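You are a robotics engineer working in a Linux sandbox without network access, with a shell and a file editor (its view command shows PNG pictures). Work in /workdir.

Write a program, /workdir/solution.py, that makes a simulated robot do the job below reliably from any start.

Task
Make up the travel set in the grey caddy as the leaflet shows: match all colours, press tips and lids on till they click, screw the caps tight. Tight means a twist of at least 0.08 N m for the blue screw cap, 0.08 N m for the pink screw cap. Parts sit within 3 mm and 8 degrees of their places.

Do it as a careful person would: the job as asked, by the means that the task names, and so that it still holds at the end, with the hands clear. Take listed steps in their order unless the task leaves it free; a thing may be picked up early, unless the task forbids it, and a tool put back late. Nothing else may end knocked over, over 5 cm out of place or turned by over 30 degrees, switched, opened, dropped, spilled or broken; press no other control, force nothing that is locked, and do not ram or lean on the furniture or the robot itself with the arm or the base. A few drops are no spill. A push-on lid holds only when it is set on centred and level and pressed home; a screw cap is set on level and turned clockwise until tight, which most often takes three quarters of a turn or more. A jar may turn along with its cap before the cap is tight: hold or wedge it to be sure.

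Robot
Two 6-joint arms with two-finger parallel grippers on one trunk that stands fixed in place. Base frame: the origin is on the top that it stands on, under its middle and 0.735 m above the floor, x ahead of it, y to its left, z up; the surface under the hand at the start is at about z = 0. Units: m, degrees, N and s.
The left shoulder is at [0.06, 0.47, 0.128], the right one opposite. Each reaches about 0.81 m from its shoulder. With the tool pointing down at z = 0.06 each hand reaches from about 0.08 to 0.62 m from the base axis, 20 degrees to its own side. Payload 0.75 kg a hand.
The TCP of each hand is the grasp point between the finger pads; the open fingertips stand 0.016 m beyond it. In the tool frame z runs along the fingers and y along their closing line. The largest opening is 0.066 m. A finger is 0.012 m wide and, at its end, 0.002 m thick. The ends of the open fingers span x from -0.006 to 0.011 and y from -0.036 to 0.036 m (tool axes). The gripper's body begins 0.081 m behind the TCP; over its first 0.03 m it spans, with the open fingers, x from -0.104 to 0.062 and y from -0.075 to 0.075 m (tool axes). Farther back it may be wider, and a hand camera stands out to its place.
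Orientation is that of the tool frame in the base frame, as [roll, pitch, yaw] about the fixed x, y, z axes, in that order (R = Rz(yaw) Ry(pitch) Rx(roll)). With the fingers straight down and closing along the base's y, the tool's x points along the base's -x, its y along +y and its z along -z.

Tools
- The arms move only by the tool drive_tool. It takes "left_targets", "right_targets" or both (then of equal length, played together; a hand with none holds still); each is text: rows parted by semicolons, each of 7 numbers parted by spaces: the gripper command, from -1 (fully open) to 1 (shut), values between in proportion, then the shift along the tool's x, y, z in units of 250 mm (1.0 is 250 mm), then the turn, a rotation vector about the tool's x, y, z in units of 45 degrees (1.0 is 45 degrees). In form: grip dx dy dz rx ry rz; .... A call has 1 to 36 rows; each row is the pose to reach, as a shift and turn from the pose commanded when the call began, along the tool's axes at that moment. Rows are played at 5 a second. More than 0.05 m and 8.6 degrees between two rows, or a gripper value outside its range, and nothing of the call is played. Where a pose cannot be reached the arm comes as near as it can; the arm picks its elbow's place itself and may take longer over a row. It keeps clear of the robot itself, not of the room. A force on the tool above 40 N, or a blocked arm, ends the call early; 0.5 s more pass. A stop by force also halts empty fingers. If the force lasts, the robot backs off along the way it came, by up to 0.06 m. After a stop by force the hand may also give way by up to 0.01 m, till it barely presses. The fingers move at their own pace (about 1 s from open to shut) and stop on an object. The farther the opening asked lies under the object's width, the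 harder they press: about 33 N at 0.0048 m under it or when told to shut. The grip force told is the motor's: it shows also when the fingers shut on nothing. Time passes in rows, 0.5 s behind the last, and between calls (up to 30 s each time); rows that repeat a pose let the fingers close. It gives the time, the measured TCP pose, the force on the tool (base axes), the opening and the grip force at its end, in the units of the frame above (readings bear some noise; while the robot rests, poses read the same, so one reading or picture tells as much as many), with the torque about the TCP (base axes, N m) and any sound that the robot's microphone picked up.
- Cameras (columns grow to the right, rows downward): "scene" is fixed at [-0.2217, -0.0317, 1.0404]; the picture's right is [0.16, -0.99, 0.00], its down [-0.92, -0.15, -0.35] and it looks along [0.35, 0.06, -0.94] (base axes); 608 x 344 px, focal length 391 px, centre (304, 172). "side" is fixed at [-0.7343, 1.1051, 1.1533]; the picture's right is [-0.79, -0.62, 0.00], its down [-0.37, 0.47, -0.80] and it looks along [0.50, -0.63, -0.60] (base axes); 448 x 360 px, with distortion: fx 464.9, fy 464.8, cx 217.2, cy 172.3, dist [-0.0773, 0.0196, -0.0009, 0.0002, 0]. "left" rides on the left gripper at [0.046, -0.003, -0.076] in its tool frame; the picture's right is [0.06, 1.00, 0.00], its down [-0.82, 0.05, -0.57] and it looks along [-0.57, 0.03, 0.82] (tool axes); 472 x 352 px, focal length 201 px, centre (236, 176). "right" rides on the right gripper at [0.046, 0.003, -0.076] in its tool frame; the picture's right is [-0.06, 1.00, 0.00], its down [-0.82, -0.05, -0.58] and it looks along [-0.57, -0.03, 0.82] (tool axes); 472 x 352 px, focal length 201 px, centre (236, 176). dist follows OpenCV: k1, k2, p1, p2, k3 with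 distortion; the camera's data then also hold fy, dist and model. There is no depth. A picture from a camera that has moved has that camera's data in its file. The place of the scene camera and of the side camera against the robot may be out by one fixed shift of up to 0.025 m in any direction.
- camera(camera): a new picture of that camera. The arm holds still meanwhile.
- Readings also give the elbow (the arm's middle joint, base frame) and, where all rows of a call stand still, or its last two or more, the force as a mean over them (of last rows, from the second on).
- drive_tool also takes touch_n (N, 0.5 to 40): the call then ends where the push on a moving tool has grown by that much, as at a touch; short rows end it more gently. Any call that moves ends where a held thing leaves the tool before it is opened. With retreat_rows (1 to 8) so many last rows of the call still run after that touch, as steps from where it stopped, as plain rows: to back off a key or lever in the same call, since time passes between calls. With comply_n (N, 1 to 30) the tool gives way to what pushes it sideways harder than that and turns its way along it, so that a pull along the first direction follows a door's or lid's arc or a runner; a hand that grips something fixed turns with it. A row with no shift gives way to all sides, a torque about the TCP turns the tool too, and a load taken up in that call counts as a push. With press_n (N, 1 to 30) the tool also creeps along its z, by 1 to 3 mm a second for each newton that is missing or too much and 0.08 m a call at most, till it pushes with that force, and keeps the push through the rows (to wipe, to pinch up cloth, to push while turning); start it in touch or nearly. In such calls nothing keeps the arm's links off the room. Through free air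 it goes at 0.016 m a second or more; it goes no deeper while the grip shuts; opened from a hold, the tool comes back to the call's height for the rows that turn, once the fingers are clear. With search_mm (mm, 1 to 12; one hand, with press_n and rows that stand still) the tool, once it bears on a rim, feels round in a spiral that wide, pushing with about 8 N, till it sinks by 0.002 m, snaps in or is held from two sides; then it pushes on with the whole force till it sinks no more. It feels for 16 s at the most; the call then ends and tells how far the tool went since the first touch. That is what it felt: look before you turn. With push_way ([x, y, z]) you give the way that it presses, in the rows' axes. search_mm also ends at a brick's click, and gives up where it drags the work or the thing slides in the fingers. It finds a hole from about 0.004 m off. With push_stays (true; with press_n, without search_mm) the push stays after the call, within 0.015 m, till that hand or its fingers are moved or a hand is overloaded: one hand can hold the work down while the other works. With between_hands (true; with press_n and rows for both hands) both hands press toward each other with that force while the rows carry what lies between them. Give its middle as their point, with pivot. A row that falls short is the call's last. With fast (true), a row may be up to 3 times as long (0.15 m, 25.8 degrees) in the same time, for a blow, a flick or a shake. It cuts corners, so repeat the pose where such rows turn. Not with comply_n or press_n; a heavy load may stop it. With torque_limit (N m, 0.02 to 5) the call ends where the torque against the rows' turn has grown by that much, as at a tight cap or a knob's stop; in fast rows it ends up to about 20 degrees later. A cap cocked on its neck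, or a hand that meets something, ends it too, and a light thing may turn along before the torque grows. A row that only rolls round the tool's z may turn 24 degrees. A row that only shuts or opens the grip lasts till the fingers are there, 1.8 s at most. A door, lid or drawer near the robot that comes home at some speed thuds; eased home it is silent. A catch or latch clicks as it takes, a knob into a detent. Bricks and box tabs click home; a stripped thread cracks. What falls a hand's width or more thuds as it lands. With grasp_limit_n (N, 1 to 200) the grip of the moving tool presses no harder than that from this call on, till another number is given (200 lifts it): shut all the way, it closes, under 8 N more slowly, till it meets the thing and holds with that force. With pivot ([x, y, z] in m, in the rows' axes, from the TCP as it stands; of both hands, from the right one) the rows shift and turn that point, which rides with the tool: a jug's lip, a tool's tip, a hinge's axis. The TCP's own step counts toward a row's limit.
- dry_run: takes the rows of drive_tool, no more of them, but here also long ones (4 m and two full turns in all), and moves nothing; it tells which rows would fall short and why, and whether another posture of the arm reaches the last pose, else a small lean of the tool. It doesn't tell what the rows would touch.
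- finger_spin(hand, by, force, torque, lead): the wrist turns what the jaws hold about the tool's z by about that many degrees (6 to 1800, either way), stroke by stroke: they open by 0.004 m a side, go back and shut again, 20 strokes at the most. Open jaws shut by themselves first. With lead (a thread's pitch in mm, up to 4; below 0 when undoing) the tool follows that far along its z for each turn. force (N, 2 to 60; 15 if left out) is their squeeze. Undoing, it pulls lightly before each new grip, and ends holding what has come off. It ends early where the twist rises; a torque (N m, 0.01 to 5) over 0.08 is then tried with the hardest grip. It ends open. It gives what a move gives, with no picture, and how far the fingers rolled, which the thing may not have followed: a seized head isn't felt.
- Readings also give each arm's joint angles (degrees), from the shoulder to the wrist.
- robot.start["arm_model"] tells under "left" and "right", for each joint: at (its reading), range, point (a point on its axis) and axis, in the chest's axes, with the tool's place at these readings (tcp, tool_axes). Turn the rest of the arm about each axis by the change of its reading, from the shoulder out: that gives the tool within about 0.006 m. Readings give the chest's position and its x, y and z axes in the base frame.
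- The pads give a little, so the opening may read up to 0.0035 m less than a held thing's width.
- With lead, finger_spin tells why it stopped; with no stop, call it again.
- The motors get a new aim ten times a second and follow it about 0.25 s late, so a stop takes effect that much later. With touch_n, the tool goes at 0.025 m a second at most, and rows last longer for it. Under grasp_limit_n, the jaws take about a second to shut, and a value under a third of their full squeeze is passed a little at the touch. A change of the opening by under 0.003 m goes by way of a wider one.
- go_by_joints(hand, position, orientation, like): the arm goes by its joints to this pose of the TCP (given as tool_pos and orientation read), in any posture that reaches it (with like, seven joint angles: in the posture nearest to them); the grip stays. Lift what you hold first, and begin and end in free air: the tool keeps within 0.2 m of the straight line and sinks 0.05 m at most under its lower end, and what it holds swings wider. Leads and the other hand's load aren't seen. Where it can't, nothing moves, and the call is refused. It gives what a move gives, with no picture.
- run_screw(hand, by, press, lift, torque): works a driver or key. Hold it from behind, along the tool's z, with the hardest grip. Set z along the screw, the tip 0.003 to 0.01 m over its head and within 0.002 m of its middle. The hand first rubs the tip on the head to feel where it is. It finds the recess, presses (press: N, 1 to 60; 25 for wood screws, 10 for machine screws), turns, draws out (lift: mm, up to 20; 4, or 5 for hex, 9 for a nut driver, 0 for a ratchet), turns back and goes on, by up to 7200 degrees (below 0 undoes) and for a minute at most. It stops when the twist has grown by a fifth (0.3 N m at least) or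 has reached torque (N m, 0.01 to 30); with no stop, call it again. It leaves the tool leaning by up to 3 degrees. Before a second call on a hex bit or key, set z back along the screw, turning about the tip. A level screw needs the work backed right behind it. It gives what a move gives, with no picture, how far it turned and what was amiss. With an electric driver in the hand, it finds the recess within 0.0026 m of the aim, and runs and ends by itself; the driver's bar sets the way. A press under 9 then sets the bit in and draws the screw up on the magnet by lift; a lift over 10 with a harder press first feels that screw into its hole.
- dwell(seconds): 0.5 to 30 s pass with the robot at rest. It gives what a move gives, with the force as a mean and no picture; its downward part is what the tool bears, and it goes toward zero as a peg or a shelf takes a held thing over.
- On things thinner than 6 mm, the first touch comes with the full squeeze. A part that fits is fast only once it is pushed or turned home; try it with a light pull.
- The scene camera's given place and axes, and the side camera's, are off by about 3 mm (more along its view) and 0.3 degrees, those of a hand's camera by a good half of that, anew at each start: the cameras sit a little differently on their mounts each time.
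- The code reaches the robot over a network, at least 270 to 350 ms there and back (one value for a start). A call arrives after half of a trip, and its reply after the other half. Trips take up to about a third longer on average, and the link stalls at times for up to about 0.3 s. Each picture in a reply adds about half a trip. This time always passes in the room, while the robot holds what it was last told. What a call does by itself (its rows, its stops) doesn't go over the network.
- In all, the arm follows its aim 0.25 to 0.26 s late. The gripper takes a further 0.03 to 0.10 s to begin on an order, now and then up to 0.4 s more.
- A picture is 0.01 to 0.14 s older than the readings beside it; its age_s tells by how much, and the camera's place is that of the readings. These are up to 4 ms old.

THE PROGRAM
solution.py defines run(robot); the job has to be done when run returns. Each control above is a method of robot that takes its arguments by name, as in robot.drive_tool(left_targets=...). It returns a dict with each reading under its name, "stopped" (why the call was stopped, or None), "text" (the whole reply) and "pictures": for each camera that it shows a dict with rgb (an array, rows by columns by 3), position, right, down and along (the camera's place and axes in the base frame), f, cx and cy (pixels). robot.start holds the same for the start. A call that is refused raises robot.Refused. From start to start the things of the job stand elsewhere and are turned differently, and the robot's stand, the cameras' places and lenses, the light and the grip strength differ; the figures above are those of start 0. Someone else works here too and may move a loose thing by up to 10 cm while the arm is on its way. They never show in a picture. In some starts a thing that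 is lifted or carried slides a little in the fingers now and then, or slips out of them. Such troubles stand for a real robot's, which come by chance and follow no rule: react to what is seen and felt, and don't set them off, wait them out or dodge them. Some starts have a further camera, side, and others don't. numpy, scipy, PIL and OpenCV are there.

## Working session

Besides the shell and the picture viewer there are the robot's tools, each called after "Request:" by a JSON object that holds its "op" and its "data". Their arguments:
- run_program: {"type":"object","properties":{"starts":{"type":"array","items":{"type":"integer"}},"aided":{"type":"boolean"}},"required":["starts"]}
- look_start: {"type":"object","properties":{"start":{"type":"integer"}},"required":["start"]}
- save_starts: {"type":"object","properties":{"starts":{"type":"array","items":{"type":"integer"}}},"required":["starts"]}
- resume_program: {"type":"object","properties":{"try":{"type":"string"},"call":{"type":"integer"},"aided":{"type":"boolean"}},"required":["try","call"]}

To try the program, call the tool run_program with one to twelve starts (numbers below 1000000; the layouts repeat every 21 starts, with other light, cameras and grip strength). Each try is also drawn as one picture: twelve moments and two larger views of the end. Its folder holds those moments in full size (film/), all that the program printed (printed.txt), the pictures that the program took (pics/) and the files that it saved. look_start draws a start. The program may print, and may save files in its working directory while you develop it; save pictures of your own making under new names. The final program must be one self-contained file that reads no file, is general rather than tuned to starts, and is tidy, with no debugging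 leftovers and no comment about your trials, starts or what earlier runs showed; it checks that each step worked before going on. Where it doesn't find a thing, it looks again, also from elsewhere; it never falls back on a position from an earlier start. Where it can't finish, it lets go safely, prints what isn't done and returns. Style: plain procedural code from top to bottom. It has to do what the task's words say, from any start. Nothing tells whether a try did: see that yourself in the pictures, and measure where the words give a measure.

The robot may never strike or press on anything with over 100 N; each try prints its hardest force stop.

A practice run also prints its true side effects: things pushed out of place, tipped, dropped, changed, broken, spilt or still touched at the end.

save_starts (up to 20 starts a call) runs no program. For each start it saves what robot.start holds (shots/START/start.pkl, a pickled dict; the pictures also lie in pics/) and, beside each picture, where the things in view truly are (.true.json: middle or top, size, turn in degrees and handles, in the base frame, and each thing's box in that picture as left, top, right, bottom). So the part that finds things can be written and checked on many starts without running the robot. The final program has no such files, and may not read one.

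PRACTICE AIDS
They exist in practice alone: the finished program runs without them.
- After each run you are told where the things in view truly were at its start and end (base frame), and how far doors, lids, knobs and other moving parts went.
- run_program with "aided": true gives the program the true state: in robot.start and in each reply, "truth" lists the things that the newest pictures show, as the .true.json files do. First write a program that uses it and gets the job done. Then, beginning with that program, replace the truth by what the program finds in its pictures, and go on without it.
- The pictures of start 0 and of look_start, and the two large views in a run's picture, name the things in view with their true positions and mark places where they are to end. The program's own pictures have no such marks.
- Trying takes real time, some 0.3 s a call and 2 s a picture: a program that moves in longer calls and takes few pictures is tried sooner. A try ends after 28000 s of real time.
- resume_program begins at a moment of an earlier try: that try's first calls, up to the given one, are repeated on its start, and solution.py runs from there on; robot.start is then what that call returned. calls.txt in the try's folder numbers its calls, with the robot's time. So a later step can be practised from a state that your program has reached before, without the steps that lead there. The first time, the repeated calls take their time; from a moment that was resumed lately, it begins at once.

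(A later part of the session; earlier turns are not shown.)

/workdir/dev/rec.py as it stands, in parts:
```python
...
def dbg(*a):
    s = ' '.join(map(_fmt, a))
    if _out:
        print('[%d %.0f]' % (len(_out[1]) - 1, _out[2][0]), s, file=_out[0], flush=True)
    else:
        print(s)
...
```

View /workdir/v/a.png

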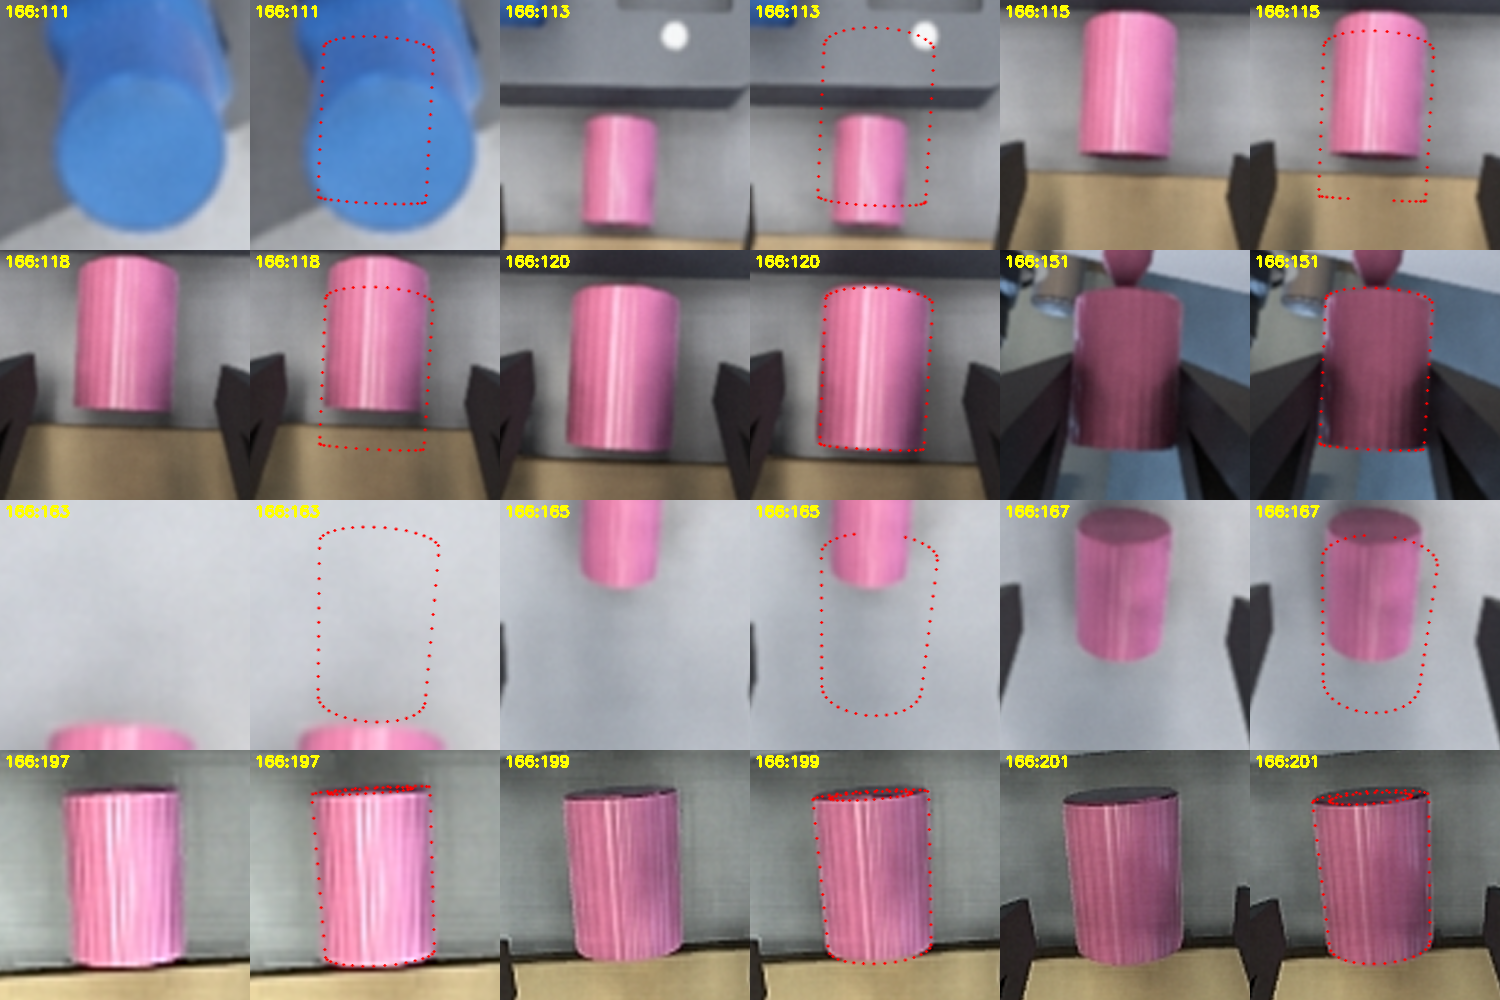

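```bash
cd /workdir; grep -n "green lid" runs/037_start156/dbg.txt | cut -c1-190 | head -50; echo; grep -n "pink tip\|squeeze\|gripped" runs/037_start162/dbg.txt | cut -c1-190 | sed -n 1,70p
```

```text
11:[48 65] found green lid loose ([190.9 -268.6 13.9] 0.04 0.91 0.84)
416:[374 579] ==  green lid loose
417:[374 579] PLAN green lid cost=1.06 effort=0.49 hand=right slant=0.00 spin=1.31 opening=0.05 release=0.04 turn=-0.52 (0 5.50 1.50 29) from [190.9 -268.6 13.9] 0.04
419:[376 586]   review green lid 0.80 41.07 [0.6 0.7 -1.3]
421:[378 588]   loose green lid 0.89 46.60 [1.6 -0.0 3.5 3.2 -18.7 -0.1] tilt 19.09
422:[378 588] TROUBLE green lid the green lid lies otherwise than it seemed
455:[407 632] ==  green lid loose
456:[407 632] PLAN green lid cost=1.72 effort=0.32 hand=right slant=0.42 spin=0.00 opening=0.05 release=0.04 turn=2.62 (0 5.50 1.50 29) from [191.3 -268.3 15.8] 19.09
458:[410 640]   review green lid 0.67 36.82 [-1.6 -0.4 -2.8]
460:[412 642]   loose green lid 0.91 43.50 [-0.9 1.9 4.6 8.3 41.6 5.4] tilt 25.69
461:[412 642] TROUBLE green lid the green lid lies otherwise than it seemed
462:[413 644] ==  green lid loose
463:[413 644] PLAN green lid cost=1.20 effort=0.42 hand=right slant=0.21 spin=0.00 opening=0.05 release=0.04 turn=2.36 (0 5.50 1.50 29) from [192.8 -267.5 17.3] 25.69
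465:[415 649]   review green lid 0.58 31.15 [-2.0 -1.0 -2.7]
467:[417 651]   loose green lid 0.93 54.30 [0.2 -0.9 -2.0 -1.6 6.2 2.0] tilt 30.94
468:[419 653]   loose green lid 1.00 96.00 [2.0 -0.2 0.4 -9.4 -29.5 -0.0] tilt 0.01
469:[419 653] TROUBLE green lid the green lid lies otherwise than it seemed
470:[420 656] ==  green lid loose
471:[420 656] PLAN green lid cost=1.21 effort=0.43 hand=right slant=0.21 spin=0.00 opening=0.05 release=0.04 turn=2.36 (0 5.50 1.50 29) from [190.8 -268.6 13.6] 0.01
473:[422 659]   review green lid 1.00 32.72 [0.0 0.6 -0.4]
475:[424 661]   loose green lid 0.95 55.04 [-0.0 -0.7 -0.4 -0.0 -0.0 -0.0] tilt 0.01
476:[426 663]   loose green lid 0.93 109.55 [0.2 0.0 0.1 0.0 -0.0 0.0] tilt 0.03
480:[431 669]   loose green lid 0.92 163.06 [-0.1 0.1 0.1 -0.0 0.0 -0.0] tilt 0.00
484:[433 671]   held green lid 0.82 49.50 [0.5 0.1 0.0 0.0 0.0 -0.0]
485:[436 678]   held green lid 0.85 51.00 [0.5 -0.0 0.0 -0.0 -0.0 0.0]
489:[439 682]   held green lid 0.77 46.50 [0.4 -0.0 0.0 -0.0 -0.0 0.0]
506:[452 702]   in seat green lid 0.92 51.98 free 53.02 [0.1 0.0 -0.2 0.2 -1.2 -0.9] [0.1 -0.2 -0.4 0.1 -0.0 -0.0]
507:[452 702] CHECKPOINT green lid call 452
601:[529 806]   in seat green lid 0.85 41.34 free 48.39 [0.2 -0.5 -1.3 -7.9 -2.0 -0.2] [0.3 -0.2 -0.6 -0.4 0.0 0.0]
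614:[529 806] CHECKPOINT green lid call 529

10:[48 69] found pink tip loose ([273.6 282.9 7.3] 104.01 0.62 0.91)
23:[57 100]     squeeze 200 24.90 0.80
24:[57 100]   gripped 24.90
51:[81 134]   review pink tip 0.00 0.00 [0.0 0.0 0.0]
63:[93 149]     squeeze 200 24.90 2.60
64:[93 149]   gripped 24.90
97:[125 195]     squeeze 5 14.10 0.50
98:[126 196]     squeeze 200 13.30 -0.60
99:[126 196]   gripped 13.30
101:[130 202]     squeeze 5 9.90 0.40
102:[131 204]     squeeze 200 9.50 0.50
103:[131 204]   gripped 9.50
108:[135 211] ==  pink tip loose
109:[135 211] PLAN pink tip cost=5.77 effort=4.13 hand=left slant=1.05 spin=0.00 opening=0.03 release=0.02 turn=1.31 (0 17 2 11) from [273.6 282.9 7.3] 104.01
111:[138 221]   review pink tip 0.88 35.24 [-0.6 0.8 -0.1]
115:[140 223]   loose pink tip 0.68 37.38 [-0.6 -0.2 -0.9 0.1 0.1 0.4] tilt 103.99
116:[142 225]   loose pink tip 0.72 83.00 [0.0 0.0 0.2 0.0 0.0 0.1] tilt 103.99
118:[145 229]   loose pink tip 0.67 120.53 [0.1 0.1 0.2 -0.1 -0.0 -0.2] tilt 104.00
119:[146 232]     squeeze 5 0.00 -1.20
120:[147 233]     squeeze 200 0.00 -0.80
121:[147 233]   gripped 0.00
122:[147 233] TROUBLE pink tip the fingers have missed the pink tip
142:[166 269]     squeeze 5 9.90 0.40
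143:[167 270]     squeeze 200 9.30 0.20
144:[167 270]   gripped 9.30
176:[185 296] ==  pink tip lost
179:[188 300]   hunt pink tip [272.7 283.4 6.5] ([292.4 307.9 5.9] 0.69 0.96 29.17 1)
181:[191 304]   hunt pink tip [292.4 307.9 5.9] ([292.3 308.6 6.5] 0.74 0.95 59.37 2)
182:[191 304] ==  pink tip loose
183:[191 304] PLAN pink tip cost=7.37 effort=5.24 hand=left slant=-1.05 spin=3.14 opening=0.03 release=0.02 turn=2.36 (0 17 2 11) from [292.3 308.6 6.5] 104.02
185:[193 315]   review pink tip 0.67 35.82 [1.1 0.5 -0.1]
187:[195 317]   loose pink tip 0.61 32.59 [-1.2 -1.2 1.2 -0.1 -0.1 0.6] tilt 104.01
188:[197 319]   loose pink tip 0.58 63.75 [1.6 1.7 -1.1 0.2 0.2 -1.2] tilt 104.01
190:[200 323]   loose pink tip 0.60 101.02 [0.7 0.7 -0.2 0.2 0.3 -1.3] tilt 104.03
191:[200 323] TROUBLE pink tip the fingers do not get round the pink tip
192:[201 325] ==  pink tip loose
193:[201 325] PLAN pink tip cost=8.15 effort=0.34 hand=left slant=1.68 spin=0.00 opening=0.03 release=0.02 turn=4.71 stop=[329.9 354.2 9.4 104.0] (0 17 2 11) from [293.9 310.7 6.3] 104.03
195:[203 334]   review pink tip 0.76 33.31 [-1.5 -2.3 -0.3]
197:[205 337]   loose pink tip 0.76 45.00 [-0.1 0.7 0.6 -0.3 -0.3 1.7] tilt 104.03
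198:[207 339]   loose pink tip 0.67 83.82 [0.2 0.0 0.3 0.0 0.0 -0.2] tilt 104.05
202:[211 344]   loose pink tip 0.69 134.15 [-0.0 -0.0 0.1 0.1 0.0 -0.2] tilt 104.08
203:[212 347]     squeeze 5 9.90 0.40
204:[213 348]     squeeze 200 9.70 0.40
205:[213 348]   gripped 9.70
207:[214 348]   held pink tip 0.67 47.02 [1.2 0.1 0.0 0.0 0.0 0.2]
208:[217 354]   held pink tip 0.68 47.85 [0.9 0.1 0.0 0.0 0.0 0.1]
213:[226 366]   review pink tip 0.78 45.14 [0.0 -0.0 -0.2]
214:[226 366] ==  pink tip loose
215:[226 366] PLAN pink tip cost=5.81 effort=4.16 hand=left slant=1.05 spin=0.00 opening=0.03 release=0.02 turn=0.79 (0 17 2 11) from [340.1 359.9 6.2] 104.10
217:[228 369]   review pink tip 0.87 34.68 [-0.2 0.1 0.1]
218:[230 372]   loose pink tip 0.70 38.43 [-0.6 -0.2 -0.5 0.0 -0.0 -0.0] tilt 103.99
219:[232 374]   loose pink tip 0.71 81.44 [0.3 0.1 0.1 0.0 -0.0 0.0] tilt 103.99
221:[235 377]   loose pink tip 0.68 121.91 [-0.3 -0.3 -0.6 0.0 0.0 0.2] tilt 103.99
222:[236 380]     squeeze 5 9.10 -0.80
223:[237 382]     squeeze 200 8.70 0.20
224:[237 382]   gripped 8.70
226:[238 382]   held pink tip 0.75 46.28 [0.3 -0.2 0.0 0.0 0.0 -0.1]
227:[241 390]   held pink tip 0.79 48.59 [0.3 -0.3 0.0 0.0 -0.0 -0.2]
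231:[243 393]   held pink tip 0.68 41.75 [0.1 -0.2 -0.0 0.0 -0.0 -0.2]
243:[251 405]   in seat pink tip 0.53 28.11 free 24.54 [1.6 1.7 -1.5 -4.7 7.8 -2.3] [0.2 -0.2 2.4 0.0 0.1 0.0]
255:[261 421]     squeeze 200 21.30 0.40
256:[261 421]   gripped 21.30
316:[297 470]     squeeze 200 21.70 -0.70
317:[297 470]   gripped 21.70
333:[315 501]     squeeze 200 21.30 0.40
334:[315 501]   gripped 21.30
352:[335 537]     squeeze 200 21.50 1.10
353:[335 537]   gripped 21.50
375:[356 574]     squeeze 200 20.90 -0.50
376:[356 574]   gripped 20.90
```

Request:
{"op": "run_program", "data": {"starts": [168,169,170,171,172,173,174,175,176,177,178,179]}}

```text
start 168: the program ran to its end; ended at 834 s after 553 calls; force stops 0; side effects: none; picture: runs/039_start168/film.png
truly, at the start (base frame, m): travel caddy middle [0.13, -0.046, 0.014], turned -90.0 degrees; blue dropper bottle middle [0.154, 0.168, 0.041], turned -92.0 degrees; pink dropper bottle middle [0.218, 0.138, 0.041], turned -52.0 degrees; flat lens case middle [0.088, -0.326, 0.017], turned -17.0 degrees; pocket mirror middle [0.206, -0.245, 0.037], turned -90.0 degrees; lens applicator middle [0.191, 0.175, 0.038], turned -83.0 degrees; blue dropper tip middle [0.008, 0.262, 0.012], turned -26.0 degrees; blue screw cap middle [0.242, -0.016, 0.016], turned 165.0 degrees; pink dropper tip middle [0.233, 0.184, 0.012], turned 163.0 degrees; pink screw cap middle [0.226, 0.383, 0.016], turned 120.0 degrees; white press lid middle [0.153, -0.167, 0.014], turned -132.0 degrees; green press lid middle [-0.004, -0.104, 0.006], turned 149.0 degrees; first travel set parts board middle [0.126, 0.167, 0.01], turned -83.0 degrees; second travel set parts board middle [0.14, -0.245, 0.011], turned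 -90.0 degrees; travel set leaflet middle [0.391, -0.043, 0.133], turned -85.0 degrees
truly, at the end (base frame, m): travel caddy middle [0.132, -0.039, 0.014], turned -90.0 degrees; blue dropper bottle middle [0.156, 0.017, 0.041], turned 180.0 degrees; pink dropper bottle middle [0.156, -0.037, 0.041], turned -3.0 degrees; flat lens case middle [0.106, -0.01, 0.031], turned -90.0 degrees; pocket mirror middle [0.158, -0.091, 0.039], turned -90.0 degrees; lens applicator middle [0.108, -0.091, 0.038], turned -109.0 degrees; blue dropper tip middle [0.156, 0.017, 0.079], turned -32.0 degrees; blue screw cap middle [0.156, 0.017, 0.079], turned -83.0 degrees; pink dropper tip middle [0.156, -0.037, 0.079], turned -41.0 degrees; pink screw cap middle [0.156, -0.037, 0.079], turned -161.0 degrees; white press lid middle [0.106, 0.008, 0.037], turned -62.0 degrees; green press lid middle [0.106, -0.028, 0.037], turned 154.0 degrees; second travel set parts board middle [0.14, -0.245, 0.011], turned -90.0 degrees; first travel set parts board middle [0.126, 0.168, 0.01], turned -83.0 degrees; travel set leaflet middle [0.391, -0.043, 0.133], turned -85.0 degrees
The travel set is made up.

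start 169: the program ran to its end; ended at 771 s after 503 calls; force stops 0; side effects: none; picture: runs/039_start169/film.png
truly, at the start (base frame, m): travel caddy middle [0.14, -0.04, 0.014], turned -90.0 degrees; blue dropper bottle middle [0.23, 0.122, 0.041], turned 161.0 degrees; pink dropper bottle middle [-0.036, 0.183, 0.033], turned -28.0 degrees; flat lens case middle [0.023, -0.208, 0.012], turned -138.0 degrees; pocket mirror middle [0.214, -0.271, 0.037], turned -79.0 degrees; lens applicator middle [0.205, 0.175, 0.038], turned -90.0 degrees; blue dropper tip middle [0.168, 0.222, 0.02], turned -150.0 degrees; blue screw cap middle [0.173, 0.102, 0.024], turned 53.0 degrees; pink dropper tip middle [0.05, 0.331, 0.012], turned 135.0 degrees; pink screw cap middle [0.211, 0.254, 0.024], turned -35.0 degrees; white press lid middle [-0.004, -0.35, 0.006], turned 178.0 degrees; green press lid middle [0.237, 0.002, 0.006], turned 152.0 degrees; travel set leaflet middle [0.382, -0.03, 0.133], turned -91.0 degrees; first travel set parts board middle [0.14, 0.175, 0.01], turned -90.0 degrees; second travel set parts board middle [0.149, -0.284, 0.011], turned -79.0 degrees
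truly, at the end (base frame, m): travel caddy middle [0.141, -0.037, 0.014], turned -90.0 degrees; blue dropper bottle middle [0.165, 0.019, 0.041], turned 88.0 degrees; pink dropper bottle middle [0.165, -0.035, 0.041], turned -1.0 degrees; flat lens case middle [0.114, -0.009, 0.031], turned -90.0 degrees; pocket mirror middle [0.168, -0.089, 0.039], turned -89.0 degrees; lens applicator middle [0.118, -0.089, 0.038], turned -135.0 degrees; blue dropper tip middle [0.165, 0.019, 0.079], turned -174.0 degrees; blue screw cap middle [0.165, 0.019, 0.079], turned -84.0 degrees; pink dropper tip middle [0.165, -0.035, 0.079], turned -4.0 degrees; pink screw cap middle [0.165, -0.035, 0.079], turned -48.0 degrees; white press lid middle [0.114, 0.009, 0.037], turned -134.0 degrees; green press lid middle [0.115, -0.027, 0.037], turned -102.0 degrees; second travel set parts board middle [0.149, -0.284, 0.011], turned -79.0 degrees; first travel set parts board middle [0.14, 0.176, 0.01], turned -89.0 degrees; travel set leaflet middle [0.382, -0.03, 0.133], turned -91.0 degrees
The travel set is made up.

start 170: the program ran to its end; ended at 836 s after 538 calls; force stops 0; side effects: none; picture: runs/039_start170/film.png
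truly, at the start (base frame, m): travel caddy middle [0.137, -0.044, 0.014], turned -84.0 degrees; blue dropper bottle middle [0.137, 0.098, 0.041], turned 47.0 degrees; pink dropper bottle middle [0.043, 0.226, 0.041], turned 75.0 degrees; flat lens case middle [0.256, -0.341, 0.009], turned -110.0 degrees; pocket mirror middle [0.206, -0.245, 0.037], turned -90.0 degrees; lens applicator middle [0.205, 0.175, 0.038], turned -90.0 degrees; blue dropper tip middle [0.23, -0.038, 0.012], turned -80.0 degrees; blue screw cap middle [0.223, 0.237, 0.024], turned 46.0 degrees; pink dropper tip middle [0.231, -0.083, 0.012], turned -170.0 degrees; pink screw cap middle [0.118, 0.209, 0.024], turned 149.0 degrees; white press lid middle [-0.011, -0.106, 0.006], turned -77.0 degrees; green press lid middle [-0.031, -0.173, 0.006], turned 129.0 degrees; travel set leaflet middle [0.359, -0.035, 0.133], turned -90.0 degrees; first travel set parts board middle [0.14, 0.175, 0.01], turned -90.0 degrees; second travel set parts board middle [0.14, -0.245, 0.011], turned -90.0 degrees
truly, at the end (base frame, m): travel caddy middle [0.138, -0.037, 0.014], turned -84.0 degrees; blue dropper bottle middle [0.156, 0.02, 0.041], turned 95.0 degrees; pink dropper bottle middle [0.161, -0.033, 0.041], turned -177.0 degrees; flat lens case middle [0.109, -0.012, 0.031], turned -84.0 degrees; pocket mirror middle [0.169, -0.087, 0.039], turned -84.0 degrees; lens applicator middle [0.119, -0.092, 0.038], turned -56.0 degrees; blue dropper tip middle [0.156, 0.02, 0.079], turned -27.0 degrees; blue screw cap middle [0.156, 0.02, 0.079], turned 64.0 degrees; pink dropper tip middle [0.161, -0.033, 0.079], turned -85.0 degrees; pink screw cap middle [0.161, -0.033, 0.079], turned 54.0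 degrees; white press lid middle [0.107, 0.006, 0.037], turned -142.0 degrees; green press lid middle [0.111, -0.03, 0.037], turned -134.0 degrees; second travel set parts board middle [0.14, -0.245, 0.011], turned -90.0 degrees; first travel set parts board middle [0.138, 0.176, 0.01], turned -89.0 degrees; travel set leaflet middle [0.359, -0.035, 0.133], turned -90.0 degrees
white lid: the fingers do not get round the white lid
The travel set is made up.

start 171: the program ran to its end; ended at 831 s after 525 calls; force stops 0; side effects: none; picture: runs/039_start171/film.png
truly, at the start (base frame, m): travel caddy middle [0.188, -0.048, 0.014], turned 102.0 degrees; blue dropper bottle middle [0.309, 0.238, 0.033], turned -150.0 degrees; pink dropper bottle middle [0.205, 0.135, 0.041], turned -153.0 degrees; flat lens case middle [0.015, -0.224, 0.013], turned 31.0 degrees; pocket mirror middle [0.206, -0.245, 0.037], turned -90.0 degrees; lens applicator middle [0.205, 0.175, 0.038], turned -90.0 degrees; blue dropper tip middle [0.168, 0.286, 0.012], turned 87.0 degrees; blue screw cap middle [0.085, 0.337, 0.016], turned 75.0 degrees; pink dropper tip middle [0.218, 0.296, 0.012], turned -39.0 degrees; pink screw cap middle [0.061, 0.242, 0.024], turned 101.0 degrees; white press lid middle [0.378, -0.32, 0.006], turned 58.0 degrees; green press lid middle [0.112, -0.189, 0.014], turned 116.0 degrees; travel set leaflet middle [0.37, -0.04, 0.133], turned -90.0 degrees; first travel set parts board middle [0.14, 0.175, 0.01], turned -90.0 degrees; second travel set parts board middle [0.14, -0.245, 0.011], turned -90.0 degrees
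truly, at the end (base frame, m): travel caddy middle [0.187, -0.045, 0.014], turned 101.0 degrees; blue dropper bottle middle [0.173, -0.105, 0.041], turned 101.0 degrees; pink dropper bottle middle [0.163, -0.052, 0.041], turned 98.0 degrees; flat lens case middle [0.218, -0.069, 0.031], turned 101.0 degrees; pocket mirror middle [0.151, 0.0, 0.039], turned 101.0 degrees; lens applicator middle [0.2, 0.01, 0.038], turned -173.0 degrees; blue dropper tip middle [0.173, -0.105, 0.079], turned -170.0 degrees; blue screw cap middle [0.173, -0.105, 0.079], turned -152.0 degrees; pink dropper tip middle [0.163, -0.052, 0.079], turned 10.0 degrees; pink screw cap middle [0.163, -0.052, 0.079], turned 4.0 degrees; white press lid middle [0.221, -0.086, 0.037], turned -179.0 degrees; green press lid middle [0.214, -0.051, 0.037], turned -175.0 degrees; second travel set parts board middle [0.139, -0.245, 0.011], turned -90.0 degrees; first travel set parts board middle [0.139, 0.176, 0.01], turned -90.0 degrees; travel set leaflet middle [0.37, -0.04, 0.133], turned -90.0 degrees
The travel set is made up.

start 172: the program ran to its end; ended at 872 s after 548 calls; force stops 0; side effects: none; picture: runs/039_start172/film.png
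truly, at the start (base frame, m): travel caddy middle [0.123, -0.036, 0.014], turned -98.0 degrees; blue dropper bottle middle [0.243, 0.325, 0.013], turned -85.0 degrees; pink dropper bottle middle [0.175, 0.115, 0.041], turned -7.0 degrees; flat lens case middle [0.241, -0.191, 0.017], turned 82.0 degrees; pocket mirror middle [0.212, -0.267, 0.037], turned -91.0 degrees; lens applicator middle [0.205, 0.175, 0.038], turned -90.0 degrees; blue dropper tip middle [0.022, 0.258, 0.012], turned -127.0 degrees; blue screw cap middle [0.165, 0.366, 0.016], turned 27.0 degrees; pink screw cap middle [0.153, 0.202, 0.024], turned 31.0 degrees; white press lid middle [0.077, -0.2, 0.014], turned 109.0 degrees; green press lid middle [0.066, -0.328, 0.014], turned 149.0 degrees; travel set leaflet middle [0.387, -0.044, 0.133], turned -88.0 degrees; first travel set parts board middle [0.14, 0.175, 0.01], turned -90.0 degrees; second travel set parts board middle [0.146, -0.266, 0.011], turned -91.0 degrees
truly, at the end (base frame, m): travel caddy middle [0.126, -0.029, 0.014], turned -97.0 degrees; blue dropper bottle middle [0.157, 0.024, 0.041], turned 172.0 degrees; pink dropper bottle middle [0.15, -0.03, 0.041], turned 80.0 degrees; flat lens case middle [0.104, 0.003, 0.031], turned -97.0 degrees; pocket mirror middle [0.145, -0.084, 0.039], turned -96.0 degrees; lens applicator middle [0.096, -0.078, 0.038], turned 9.0 degrees; blue dropper tip middle [0.157, 0.024, 0.079], turned 147.0 degrees; blue screw cap middle [0.157, 0.024, 0.079], turned -122.0 degrees; pink screw cap middle [0.15, -0.03, 0.079], turned 54.0 degrees; white press lid middle [0.106, 0.02, 0.037], turned 60.0 degrees; green press lid middle [0.102, -0.015, 0.037], turned -69.0 degrees; second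 travel set parts board middle [0.145, -0.266, 0.011], turned -91.0 degrees; first travel set parts board middle [0.139, 0.176, 0.01], turned -90.0 degrees; travel set leaflet middle [0.387, -0.044, 0.133], turned -88.0 degrees
green lid: the green lid lies otherwise than it seemed
green lid: the green lid lies otherwise than it seemed
The travel set is made up.

start 173: the program ran to its end; ended at 880 s after 577 calls; force stops 0; side effects: none; picture: runs/039_start173/film.png
truly, at the start (base frame, m): travel caddy middle [0.15, -0.051, 0.014], turned -90.0 degrees; blue dropper bottle middle [-0.055, 0.095, 0.033], turned 166.0 degrees; pink dropper bottle middle [0.094, 0.333, 0.033], turned -19.0 degrees; flat lens case middle [0.165, -0.343, 0.015], turned -28.0 degrees; pocket mirror middle [0.215, -0.249, 0.037], turned -89.0 degrees; lens applicator middle [0.205, 0.175, 0.038], turned -90.0 degrees; blue dropper tip middle [0.235, 0.042, 0.006], turned 9.0 degrees; blue screw cap middle [0.184, 0.056, 0.011], turned -179.0 degrees; pink dropper tip middle [0.239, 0.145, 0.02], turned -19.0 degrees; pink screw cap middle [0.22, 0.238, 0.024], turned -142.0 degrees; white press lid middle [0.246, -0.025, 0.006], turned 162.0 degrees; green press lid middle [-0.052, -0.241, 0.006], turned -61.0 degrees; travel set leaflet middle [0.391, -0.017, 0.133], turned -93.0 degrees; first travel set parts board middle [0.14, 0.175, 0.01], turned -90.0 degrees; second travel set parts board middle [0.149, -0.249, 0.011], turned -89.0 degrees
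truly, at the end (base frame, m): travel caddy middle [0.154, -0.043, 0.014], turned -91.0 degrees; blue dropper bottle middle [0.179, 0.012, 0.041], turned 87.0 degrees; pink dropper bottle middle [0.178, -0.042, 0.041], turned 87.0 degrees; flat lens case middle [0.129, -0.014, 0.031], turned -90.0 degrees; pocket mirror middle [0.179, -0.096, 0.039], turned -90.0 degrees; lens applicator middle [0.129, -0.096, 0.038], turned -81.0 degrees; blue dropper tip middle [0.179, 0.012, 0.079], turned -65.0 degrees; blue screw cap middle [0.179, 0.012, 0.079], turned -138.0 degrees; pink dropper tip middle [0.178, -0.042, 0.079], turned -124.0 degrees; pink screw cap middle [0.178, -0.042, 0.079], turned 169.0 degrees; white press lid middle [0.129, 0.004, 0.037], turned -110.0 degrees; green press lid middle [0.128, -0.032, 0.037], turned 11.0 degrees; second travel set parts board middle [0.148, -0.25, 0.011], turned -89.0 degrees; first travel set parts board middle [0.14, 0.175, 0.01], turned -90.0 degrees; travel set leaflet middle [0.391, -0.017, 0.133], turned -93.0 degrees
The travel set is made up.

start 174: the program ran to its end; ended at 816 s after 541 calls; force stops 0; side effects: none; picture: runs/039_start174/film.png
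truly, at the start (base frame, m): travel caddy middle [0.14, 0.06, 0.014], turned -90.0 degrees; blue dropper bottle middle [0.048, 0.239, 0.021], turned 0.0 degrees; pink dropper bottle middle [-0.028, 0.335, 0.013], turned 180.0 degrees; flat lens case middle [0.128, -0.303, 0.013], turned 43.0 degrees; pocket mirror middle [0.206, -0.197, 0.037], turned -97.0 degrees; lens applicator middle [0.187, 0.287, 0.038], turned -99.0 degrees; blue screw cap middle [0.221, 0.36, 0.024], turned 179.0 degrees; pink dropper tip middle [0.287, 0.303, 0.012], turned -147.0 degrees; pink screw cap middle [0.1, 0.339, 0.024], turned -133.0 degrees; white press lid middle [0.141, -0.105, 0.014], turned 31.0 degrees; green press lid middle [0.147, -0.162, 0.014], turned 144.0 degrees; first travel set parts board middle [0.123, 0.298, 0.01], turned -99.0 degrees; second travel set parts board middle [0.14, -0.189, 0.011], turned -97.0 degrees
truly, at the end (base frame, m): travel caddy middle [0.141, 0.065, 0.014], turned -88.0 degrees; blue dropper bottle middle [0.163, 0.122, 0.041], turned 90.0 degrees; pink dropper bottle middle [0.165, 0.068, 0.041], turned 0.0 degrees; flat lens case middle [0.114, 0.093, 0.031], turned -88.0 degrees; pocket mirror middle [0.168, 0.013, 0.039], turned -88.0 degrees; lens applicator middle [0.118, 0.013, 0.038], turned -85.0 degrees; blue screw cap middle [0.163, 0.122, 0.079], turned 60.0 degrees; pink dropper tip middle [0.165, 0.068, 0.079], turned 24.0 degrees; pink screw cap middle [0.165, 0.068, 0.079], turned 65.0 degrees; white press lid middle [0.114, 0.111, 0.037], turned 114.0 degrees; green press lid middle [0.115, 0.075, 0.037], turned 154.0 degrees; first travel set parts board middle [0.122, 0.299, 0.01], turned -99.0 degrees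; second travel set parts board middle [0.14, -0.189, 0.011], turned -97.0 degrees; travel set leaflet middle [0.377, 0.057, 0.133], turned -91.0 degrees
pink bottle: the pink bottle is not where it was
case: the fingers do not get round the case
The travel set is made up.

start 175: the program ran to its end; ended at 1079 s after 718 calls; force stops 0; side effects: none; picture: runs/039_start175/film.png
truly, at the start (base frame, m): travel caddy middle [0.133, -0.044, 0.014], turned -94.0 degrees; blue dropper bottle middle [-0.036, 0.159, 0.033], turned -34.0 degrees; pink dropper bottle middle [0.225, 0.366, 0.033], turned 15.0 degrees; flat lens case middle [0.037, -0.222, 0.016], turned -30.0 degrees; pocket mirror middle [0.206, -0.245, 0.037], turned -90.0 degrees; lens applicator middle [0.205, 0.175, 0.038], turned -90.0 degrees; blue screw cap middle [0.155, 0.346, 0.016], turned 39.0 degrees; pink dropper tip middle [0.248, -0.007, 0.012], turned -105.0 degrees; pink screw cap middle [0.273, 0.244, 0.011], turned 90.0 degrees; white press lid middle [0.235, -0.062, 0.006], turned -81.0 degrees; green press lid middle [-0.004, -0.113, 0.006], turned 142.0 degrees; travel set leaflet middle [0.39, 0.005, 0.133], turned -91.0 degrees; first travel set parts board middle [0.14, 0.175, 0.01], turned -90.0 degrees; second travel set parts board middle [0.14, -0.245, 0.011], turned -90.0 degrees
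truly, at the end (base frame, m): travel caddy middle [0.138, -0.037, 0.014], turned -94.0 degrees; blue dropper bottle middle [0.166, 0.017, 0.041], turned -5.0 degrees; pink dropper bottle middle [0.162, -0.037, 0.041], turned -96.0 degrees; flat lens case middle [0.115, -0.006, 0.031], turned -94.0 degrees; pocket mirror middle [0.16, -0.091, 0.039], turned -94.0 degrees; lens applicator middle [0.11, -0.087, 0.038], turned -110.0 degrees; blue screw cap middle [0.166, 0.017, 0.079], turned -121.0 degrees; pink dropper tip middle [0.162, -0.037, 0.079], turned -11.0 degrees; pink screw cap middle [0.162, -0.037, 0.079], turned -96.0 degrees; white press lid middle [0.116, 0.012, 0.037], turned 130.0 degrees; green press lid middle [0.113, -0.024, 0.037], turned -156.0 degrees; second travel set parts board middle [0.14, -0.245, 0.011], turned -90.0 degrees; first travel set parts board middle [0.14, 0.176, 0.01], turned -90.0 degrees; travel set leaflet middle [0.39, 0.005, 0.133], turned -91.0 degrees
blue tip: the left arm was stopped: stopped in row 3 (left hand): the held thing left the tool; the commanded pose is now the measured one
pink tip: things near the pink tip have moved
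case: the case does not go in
The travel set is made up.

start 176: the program ran to its end; ended at 837 s after 542 calls; force stops 0; side effects: none; picture: runs/039_start176/film.png
truly, at the start (base frame, m): travel caddy middle [0.165, -0.034, 0.014], turned 78.0 degrees; blue dropper bottle middle [0.042, 0.161, 0.041], turned -6.0 degrees; pink dropper bottle middle [0.094, 0.196, 0.041], turned -93.0 degrees; flat lens case middle [0.213, -0.174, 0.017], turned -19.0 degrees; pocket mirror middle [0.206, -0.245, 0.037], turned -90.0 degrees; lens applicator middle [0.205, 0.175, 0.038], turned -90.0 degrees; blue dropper tip middle [0.006, -0.121, 0.012], turned 175.0 degrees; blue screw cap middle [0.17, 0.307, 0.016], turned 141.0 degrees; pink dropper tip middle [0.189, 0.089, 0.02], turned -79.0 degrees; pink screw cap middle [0.189, 0.394, 0.016], turned -146.0 degrees; white press lid middle [-0.006, -0.192, 0.006], turned 25.0 degrees; green press lid middle [0.101, -0.305, 0.014], turned 57.0 degrees; travel set leaflet middle [0.383, 0.014, 0.133], turned -86.0 degrees; second travel set parts board middle [0.14, -0.245, 0.011], turned -90.0 degrees; first travel set parts board middle [0.14, 0.175, 0.01], turned -90.0 degrees
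truly, at the end (base frame, m): travel caddy middle [0.166, -0.031, 0.014], turned 77.0 degrees; blue dropper bottle middle [0.13, -0.081, 0.041], turned -12.0 degrees; pink dropper bottle middle [0.142, -0.028, 0.041], turned -104.0 degrees; flat lens case middle [0.185, -0.066, 0.031], turned 77.0 degrees; pocket mirror middle [0.152, 0.025, 0.039], turned 78.0 degrees; lens applicator middle [0.2, 0.015, 0.038], turned -76.0 degrees; blue dropper tip middle [0.13, -0.081, 0.079], turned 96.0 degrees; blue screw cap middle [0.13, -0.081, 0.079], turned -89.0 degrees; pink dropper tip middle [0.142, -0.028, 0.079], turned 145.0 degrees; pink screw cap middle [0.142, -0.028, 0.079], turned -87.0 degrees; white press lid middle [0.181, -0.083, 0.037], turned 18.0 degrees; green press lid middle [0.189, -0.048, 0.037], turned -147.0 degrees; second travel set parts board middle [0.14, -0.245, 0.011], turned -90.0 degrees; first travel set parts board middle [0.14, 0.175, 0.01], turned -90.0 degrees; travel set leaflet middle [0.383, 0.014, 0.133], turned -86.0 degrees
The travel set is made up.

start 177: the program ran to its end; ended at 783 s after 515 calls; force stops 0; side effects: none; picture: runs/039_start177/film.png
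truly, at the start (base frame, m): travel caddy middle [0.148, 0.012, 0.014], turned -108.0 degrees; blue dropper bottle middle [-0.036, -0.107, 0.033], turned -125.0 degrees; pink dropper bottle middle [0.045, 0.296, 0.041], turned 64.0 degrees; flat lens case middle [0.022, -0.211, 0.014], turned 133.0 degrees; pocket mirror middle [0.206, -0.195, 0.037], turned -90.0 degrees; lens applicator middle [0.205, 0.225, 0.038], turned -90.0 degrees; blue dropper tip middle [0.015, 0.211, 0.006], turned -104.0 degrees; blue screw cap middle [0.105, 0.359, 0.016], turned 102.0 degrees; pink dropper tip middle [-0.022, 0.241, 0.012], turned 33.0 degrees; pink screw cap middle [0.159, 0.371, 0.016], turned -24.0 degrees; white press lid middle [0.095, -0.124, 0.014], turned 36.0 degrees; green press lid middle [0.186, -0.27, 0.014], turned -118.0 degrees; first travel set parts board middle [0.14, 0.225, 0.01], turned -90.0 degrees; travel set leaflet middle [0.389, 0.007, 0.133], turned -83.0 degrees; second travel set parts board middle [0.14, -0.195, 0.011], turned -90.0 degrees
truly, at the end (base frame, m): travel caddy middle [0.148, 0.013, 0.014], turned -108.0 degrees; blue dropper bottle middle [0.189, 0.059, 0.041], turned -20.0 degrees; pink dropper bottle middle [0.172, 0.008, 0.041], turned -109.0 degrees; flat lens case middle [0.133, 0.048, 0.031], turned -108.0 degrees; pocket mirror middle [0.157, -0.044, 0.039], turned -108.0 degrees; lens applicator middle [0.109, -0.028, 0.038], turned -120.0 degrees; blue dropper tip middle [0.189, 0.059, 0.079], turned 127.0 degrees; blue screw cap middle [0.189, 0.059, 0.079], turned -145.0 degrees; pink dropper tip middle [0.172, 0.008, 0.079], turned -95.0 degrees; pink screw cap middle [0.172, 0.008, 0.079], turned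 55.0 degrees; white press lid middle [0.139, 0.065, 0.037], turned 35.0 degrees; green press lid middle [0.127, 0.031, 0.037], turned -11.0 degrees; first travel set parts board middle [0.14, 0.225, 0.01], turned -90.0 degrees; second travel set parts board middle [0.14, -0.195, 0.011], turned -90.0 degrees; travel set leaflet middle [0.389, 0.007, 0.133], turned -83.0 degrees
The travel set is made up.

start 178: the program ran to its end; ended at 956 s after 632 calls; force stops 0; side effects: none; picture: runs/039_start178/film.png
truly, at the start (base frame, m): travel caddy middle [0.12, 0.022, 0.014], turned -84.0 degrees; blue dropper bottle middle [0.072, 0.167, 0.021], turned 164.0 degrees; pink dropper bottle middle [0.217, 0.033, 0.033], turned -74.0 degrees; flat lens case middle [0.077, -0.125, 0.019], turned 127.0 degrees; pocket mirror middle [0.206, -0.195, 0.037], turned -90.0 degrees; lens applicator middle [0.205, 0.225, 0.038], turned -90.0 degrees; blue dropper tip middle [0.003, 0.2, 0.012], turned 31.0 degrees; blue screw cap middle [0.268, 0.246, 0.011], turned 88.0 degrees; pink screw cap middle [0.011, 0.243, 0.011], turned 82.0 degrees; white press lid middle [0.049, -0.331, 0.006], turned 42.0 degrees; green press lid middle [0.189, -0.278, 0.014], turned 76.0 degrees; first travel set parts board middle [0.14, 0.225, 0.01], turned -90.0 degrees; travel set leaflet middle [0.392, 0.043, 0.133], turned -92.0 degrees; second travel set parts board middle [0.14, -0.195, 0.011], turned -90.0 degrees
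truly, at the end (base frame, m): travel caddy middle [0.121, 0.026, 0.014], turned -82.0 degrees; blue dropper bottle middle [0.137, 0.085, 0.041], turned -83.0 degrees; pink dropper bottle middle [0.144, 0.031, 0.041], turned 97.0 degrees; flat lens case middle [0.091, 0.051, 0.031], turned -83.0 degrees; pocket mirror middle [0.153, -0.022, 0.039], turned -82.0 degrees; lens applicator middle [0.104, -0.028, 0.038], turned -132.0 degrees; blue dropper tip middle [0.137, 0.085, 0.079], turned -85.0 degrees; blue screw cap middle [0.137, 0.085, 0.079], turned -20.0 degrees; pink screw cap middle [0.144, 0.031, 0.079], turned -172.0 degrees; white press lid middle [0.089, 0.069, 0.037], turned -21.0 degrees; green press lid middle [0.093, 0.033, 0.037], turned 84.0 degrees; first travel set parts board middle [0.139, 0.227, 0.01], turned -89.0 degrees; second travel set parts board middle [0.14, -0.195, 0.011], turned -90.0 degrees; travel set leaflet middle [0.392, 0.043, 0.133], turned -92.0 degrees
case: the left arm was stopped: stopped in row 1 (left hand): the held thing left the tool; the commanded pose is now the measured one
The travel set is made up.

start 179: the program ran to its end; ended at 870 s after 600 calls; force stops 0; side effects: none; picture: runs/039_start179/film.png
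truly, at the start (base frame, m): travel caddy middle [0.127, -0.052, 0.014], turned -95.0 degrees; blue dropper bottle middle [0.223, 0.102, 0.041], turned -163.0 degrees; pink dropper bottle middle [-0.038, 0.123, 0.033], turned -176.0 degrees; flat lens case middle [0.019, -0.192, 0.014], turned 152.0 degrees; pocket mirror middle [0.206, -0.245, 0.037], turned -90.0 degrees; lens applicator middle [0.205, 0.175, 0.038], turned -90.0 degrees; blue dropper tip middle [0.216, 0.141, 0.02], turned 103.0 degrees; blue screw cap middle [0.156, 0.224, 0.024], turned -152.0 degrees; pink dropper tip middle [0.082, 0.293, 0.012], turned 120.0 degrees; pink screw cap middle [0.247, 0.329, 0.016], turned 116.0 degrees; white press lid middle [0.148, -0.299, 0.014], turned 68.0 degrees; green press lid middle [-0.054, -0.232, 0.006], turned -80.0 degrees; travel set leaflet middle [0.364, 0.018, 0.133], turned -91.0 degrees; first travel set parts board middle [0.14, 0.175, 0.01], turned -90.0 degrees; second travel set parts board middle [0.14, -0.245, 0.011], turned -90.0 degrees
truly, at the end (base frame, m): travel caddy middle [0.13, -0.048, 0.014], turned -96.0 degrees; blue dropper bottle middle [0.16, 0.005, 0.041], turned 172.0 degrees; pink dropper bottle middle [0.154, -0.049, 0.041], turned -9.0 degrees; flat lens case middle [0.107, -0.017, 0.031], turned -96.0 degrees; pocket mirror middle [0.15, -0.103, 0.039], turned -95.0 degrees; lens applicator middle [0.1, -0.098, 0.038], turned -105.0 degrees; blue dropper tip middle [0.16, 0.005, 0.079], turned -136.0 degrees; blue screw cap middle [0.16, 0.005, 0.079], turned -175.0 degrees; pink dropper tip middle [0.154, -0.049, 0.079], turned 6.0 degrees; pink screw cap middle [0.154, -0.049, 0.079], turned -54.0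 degrees; white press lid middle [0.108, 0.001, 0.037], turned -128.0 degrees; green press lid middle [0.105, -0.035, 0.037], turned 70.0 degrees; second travel set parts board middle [0.139, -0.245, 0.011], turned -90.0 degrees; first travel set parts board middle [0.14, 0.175, 0.01], turned -90.0 degrees; travel set leaflet middle [0.364, 0.018, 0.133], turned -91.0 degrees
white lid: the right arm was stopped: out of reach
The travel set is made up.
```

```bash
cd /workdir; cat > /tmp/t122.py <<'EOF'
import glob,re,numpy as np
rows=[]
for f in sorted(glob.glob('runs/03[679]*/dbg.txt')):
    run=f.split('/')[1]; tw=None
    for l in open(f):
        if 'SCREW' in l: tw=[];hd=[];name=l.split('SCREW')[1].split()[0]
        elif '  twist ' in l and tw is not None:
            a=l.split('twist')[1]; tw.append(float(a.split(']')[1].split()[0])); hd.append(float(a.split()[0]))
        elif '  tight' in l and tw:
            d=-(np.diff(hd)+180)%360-180; d=np.where(abs(d)<40,d,24)
            rows.append((max(tw[-3:])-np.median(tw),run,name,round(np.median(tw),2),tw[-5:],int(np.abs(d).sum()),l.split('tight')[1].strip())); tw=None
rows.sort()
print(len(rows)); 
for r in rows[:14]+rows[-3:]: print('%.2f'%r[0],*r[1:])
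print('turn total',np.percentile([r[5] for r in rows],[0,5,25,50,75,95,100]))
EOF
python /tmp/t122.py
```

```text
71
0.11 036_start145 blue 0.07 [0.07, -0.0, 0.06, 0.18, 0.18] 717 True -0.00
0.12 039_start170 pink 0.07 [0.1, 0.03, 0.05, 0.19, 0.19] 716 True -0.00
0.13 036_start145 pink 0.05 [0.08, 0.05, 0.01, 0.15, 0.18] 722 True -0.00
0.13 036_start148 pink 0.05 [0.08, 0.05, 0.04, 0.18, 0.17] 718 True 0.00
0.13 039_start169 blue 0.06 [0.04, 0.05, 0.14, 0.19, 0.18] 724 True -0.00
0.13 039_start172 pink 0.06 [0.05, 0.05, 0.07, 0.19, 0.18] 719 True 0.00
0.13 039_start178 blue 0.08 [0.08, 0.08, 0.15, 0.18, 0.21] 718 True -0.00
0.14 036_start144 blue 0.05 [0.03, 0.04, 0.14, 0.15, 0.19] 722 True -0.00
0.14 036_start155 blue 0.06 [0.08, 0.06, 0.02, 0.15, 0.2] 719 True -0.00
0.14 037_start158 blue 0.05 [0.05, 0.01, 0.09, 0.18, 0.19] 715 True -0.00
0.14 037_start165 blue 0.06 [0.05, 0.07, 0.05, 0.18, 0.2] 718 True -0.00
0.15 036_start152 pink 0.06 [0.02, 0.1, 0.09, 0.17, 0.21] 715 True -0.00
0.15 036_start155 pink 0.06 [0.05, 0.07, 0.02, 0.14, 0.21] 717 True -0.00
0.15 037_start159 blue 0.06 [0.05, 0.04, 0.08, 0.17, 0.21] 710 True -0.00
0.37 039_start178 pink 0.07 [0.06, 0.06, 0.11, 0.21, 0.44] 731 True -0.00
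0.38 037_start164 blue 0.06 [0.04, 0.06, 0.15, 0.18, 0.44] 722 True -0.00
0.42 037_start164 pink 0.07 [0.08, 0.09, 0.08, 0.23, 0.49] 730 True -0.00
turn total [709.  712.  718.  722.  727.  737.5 740. ]
```

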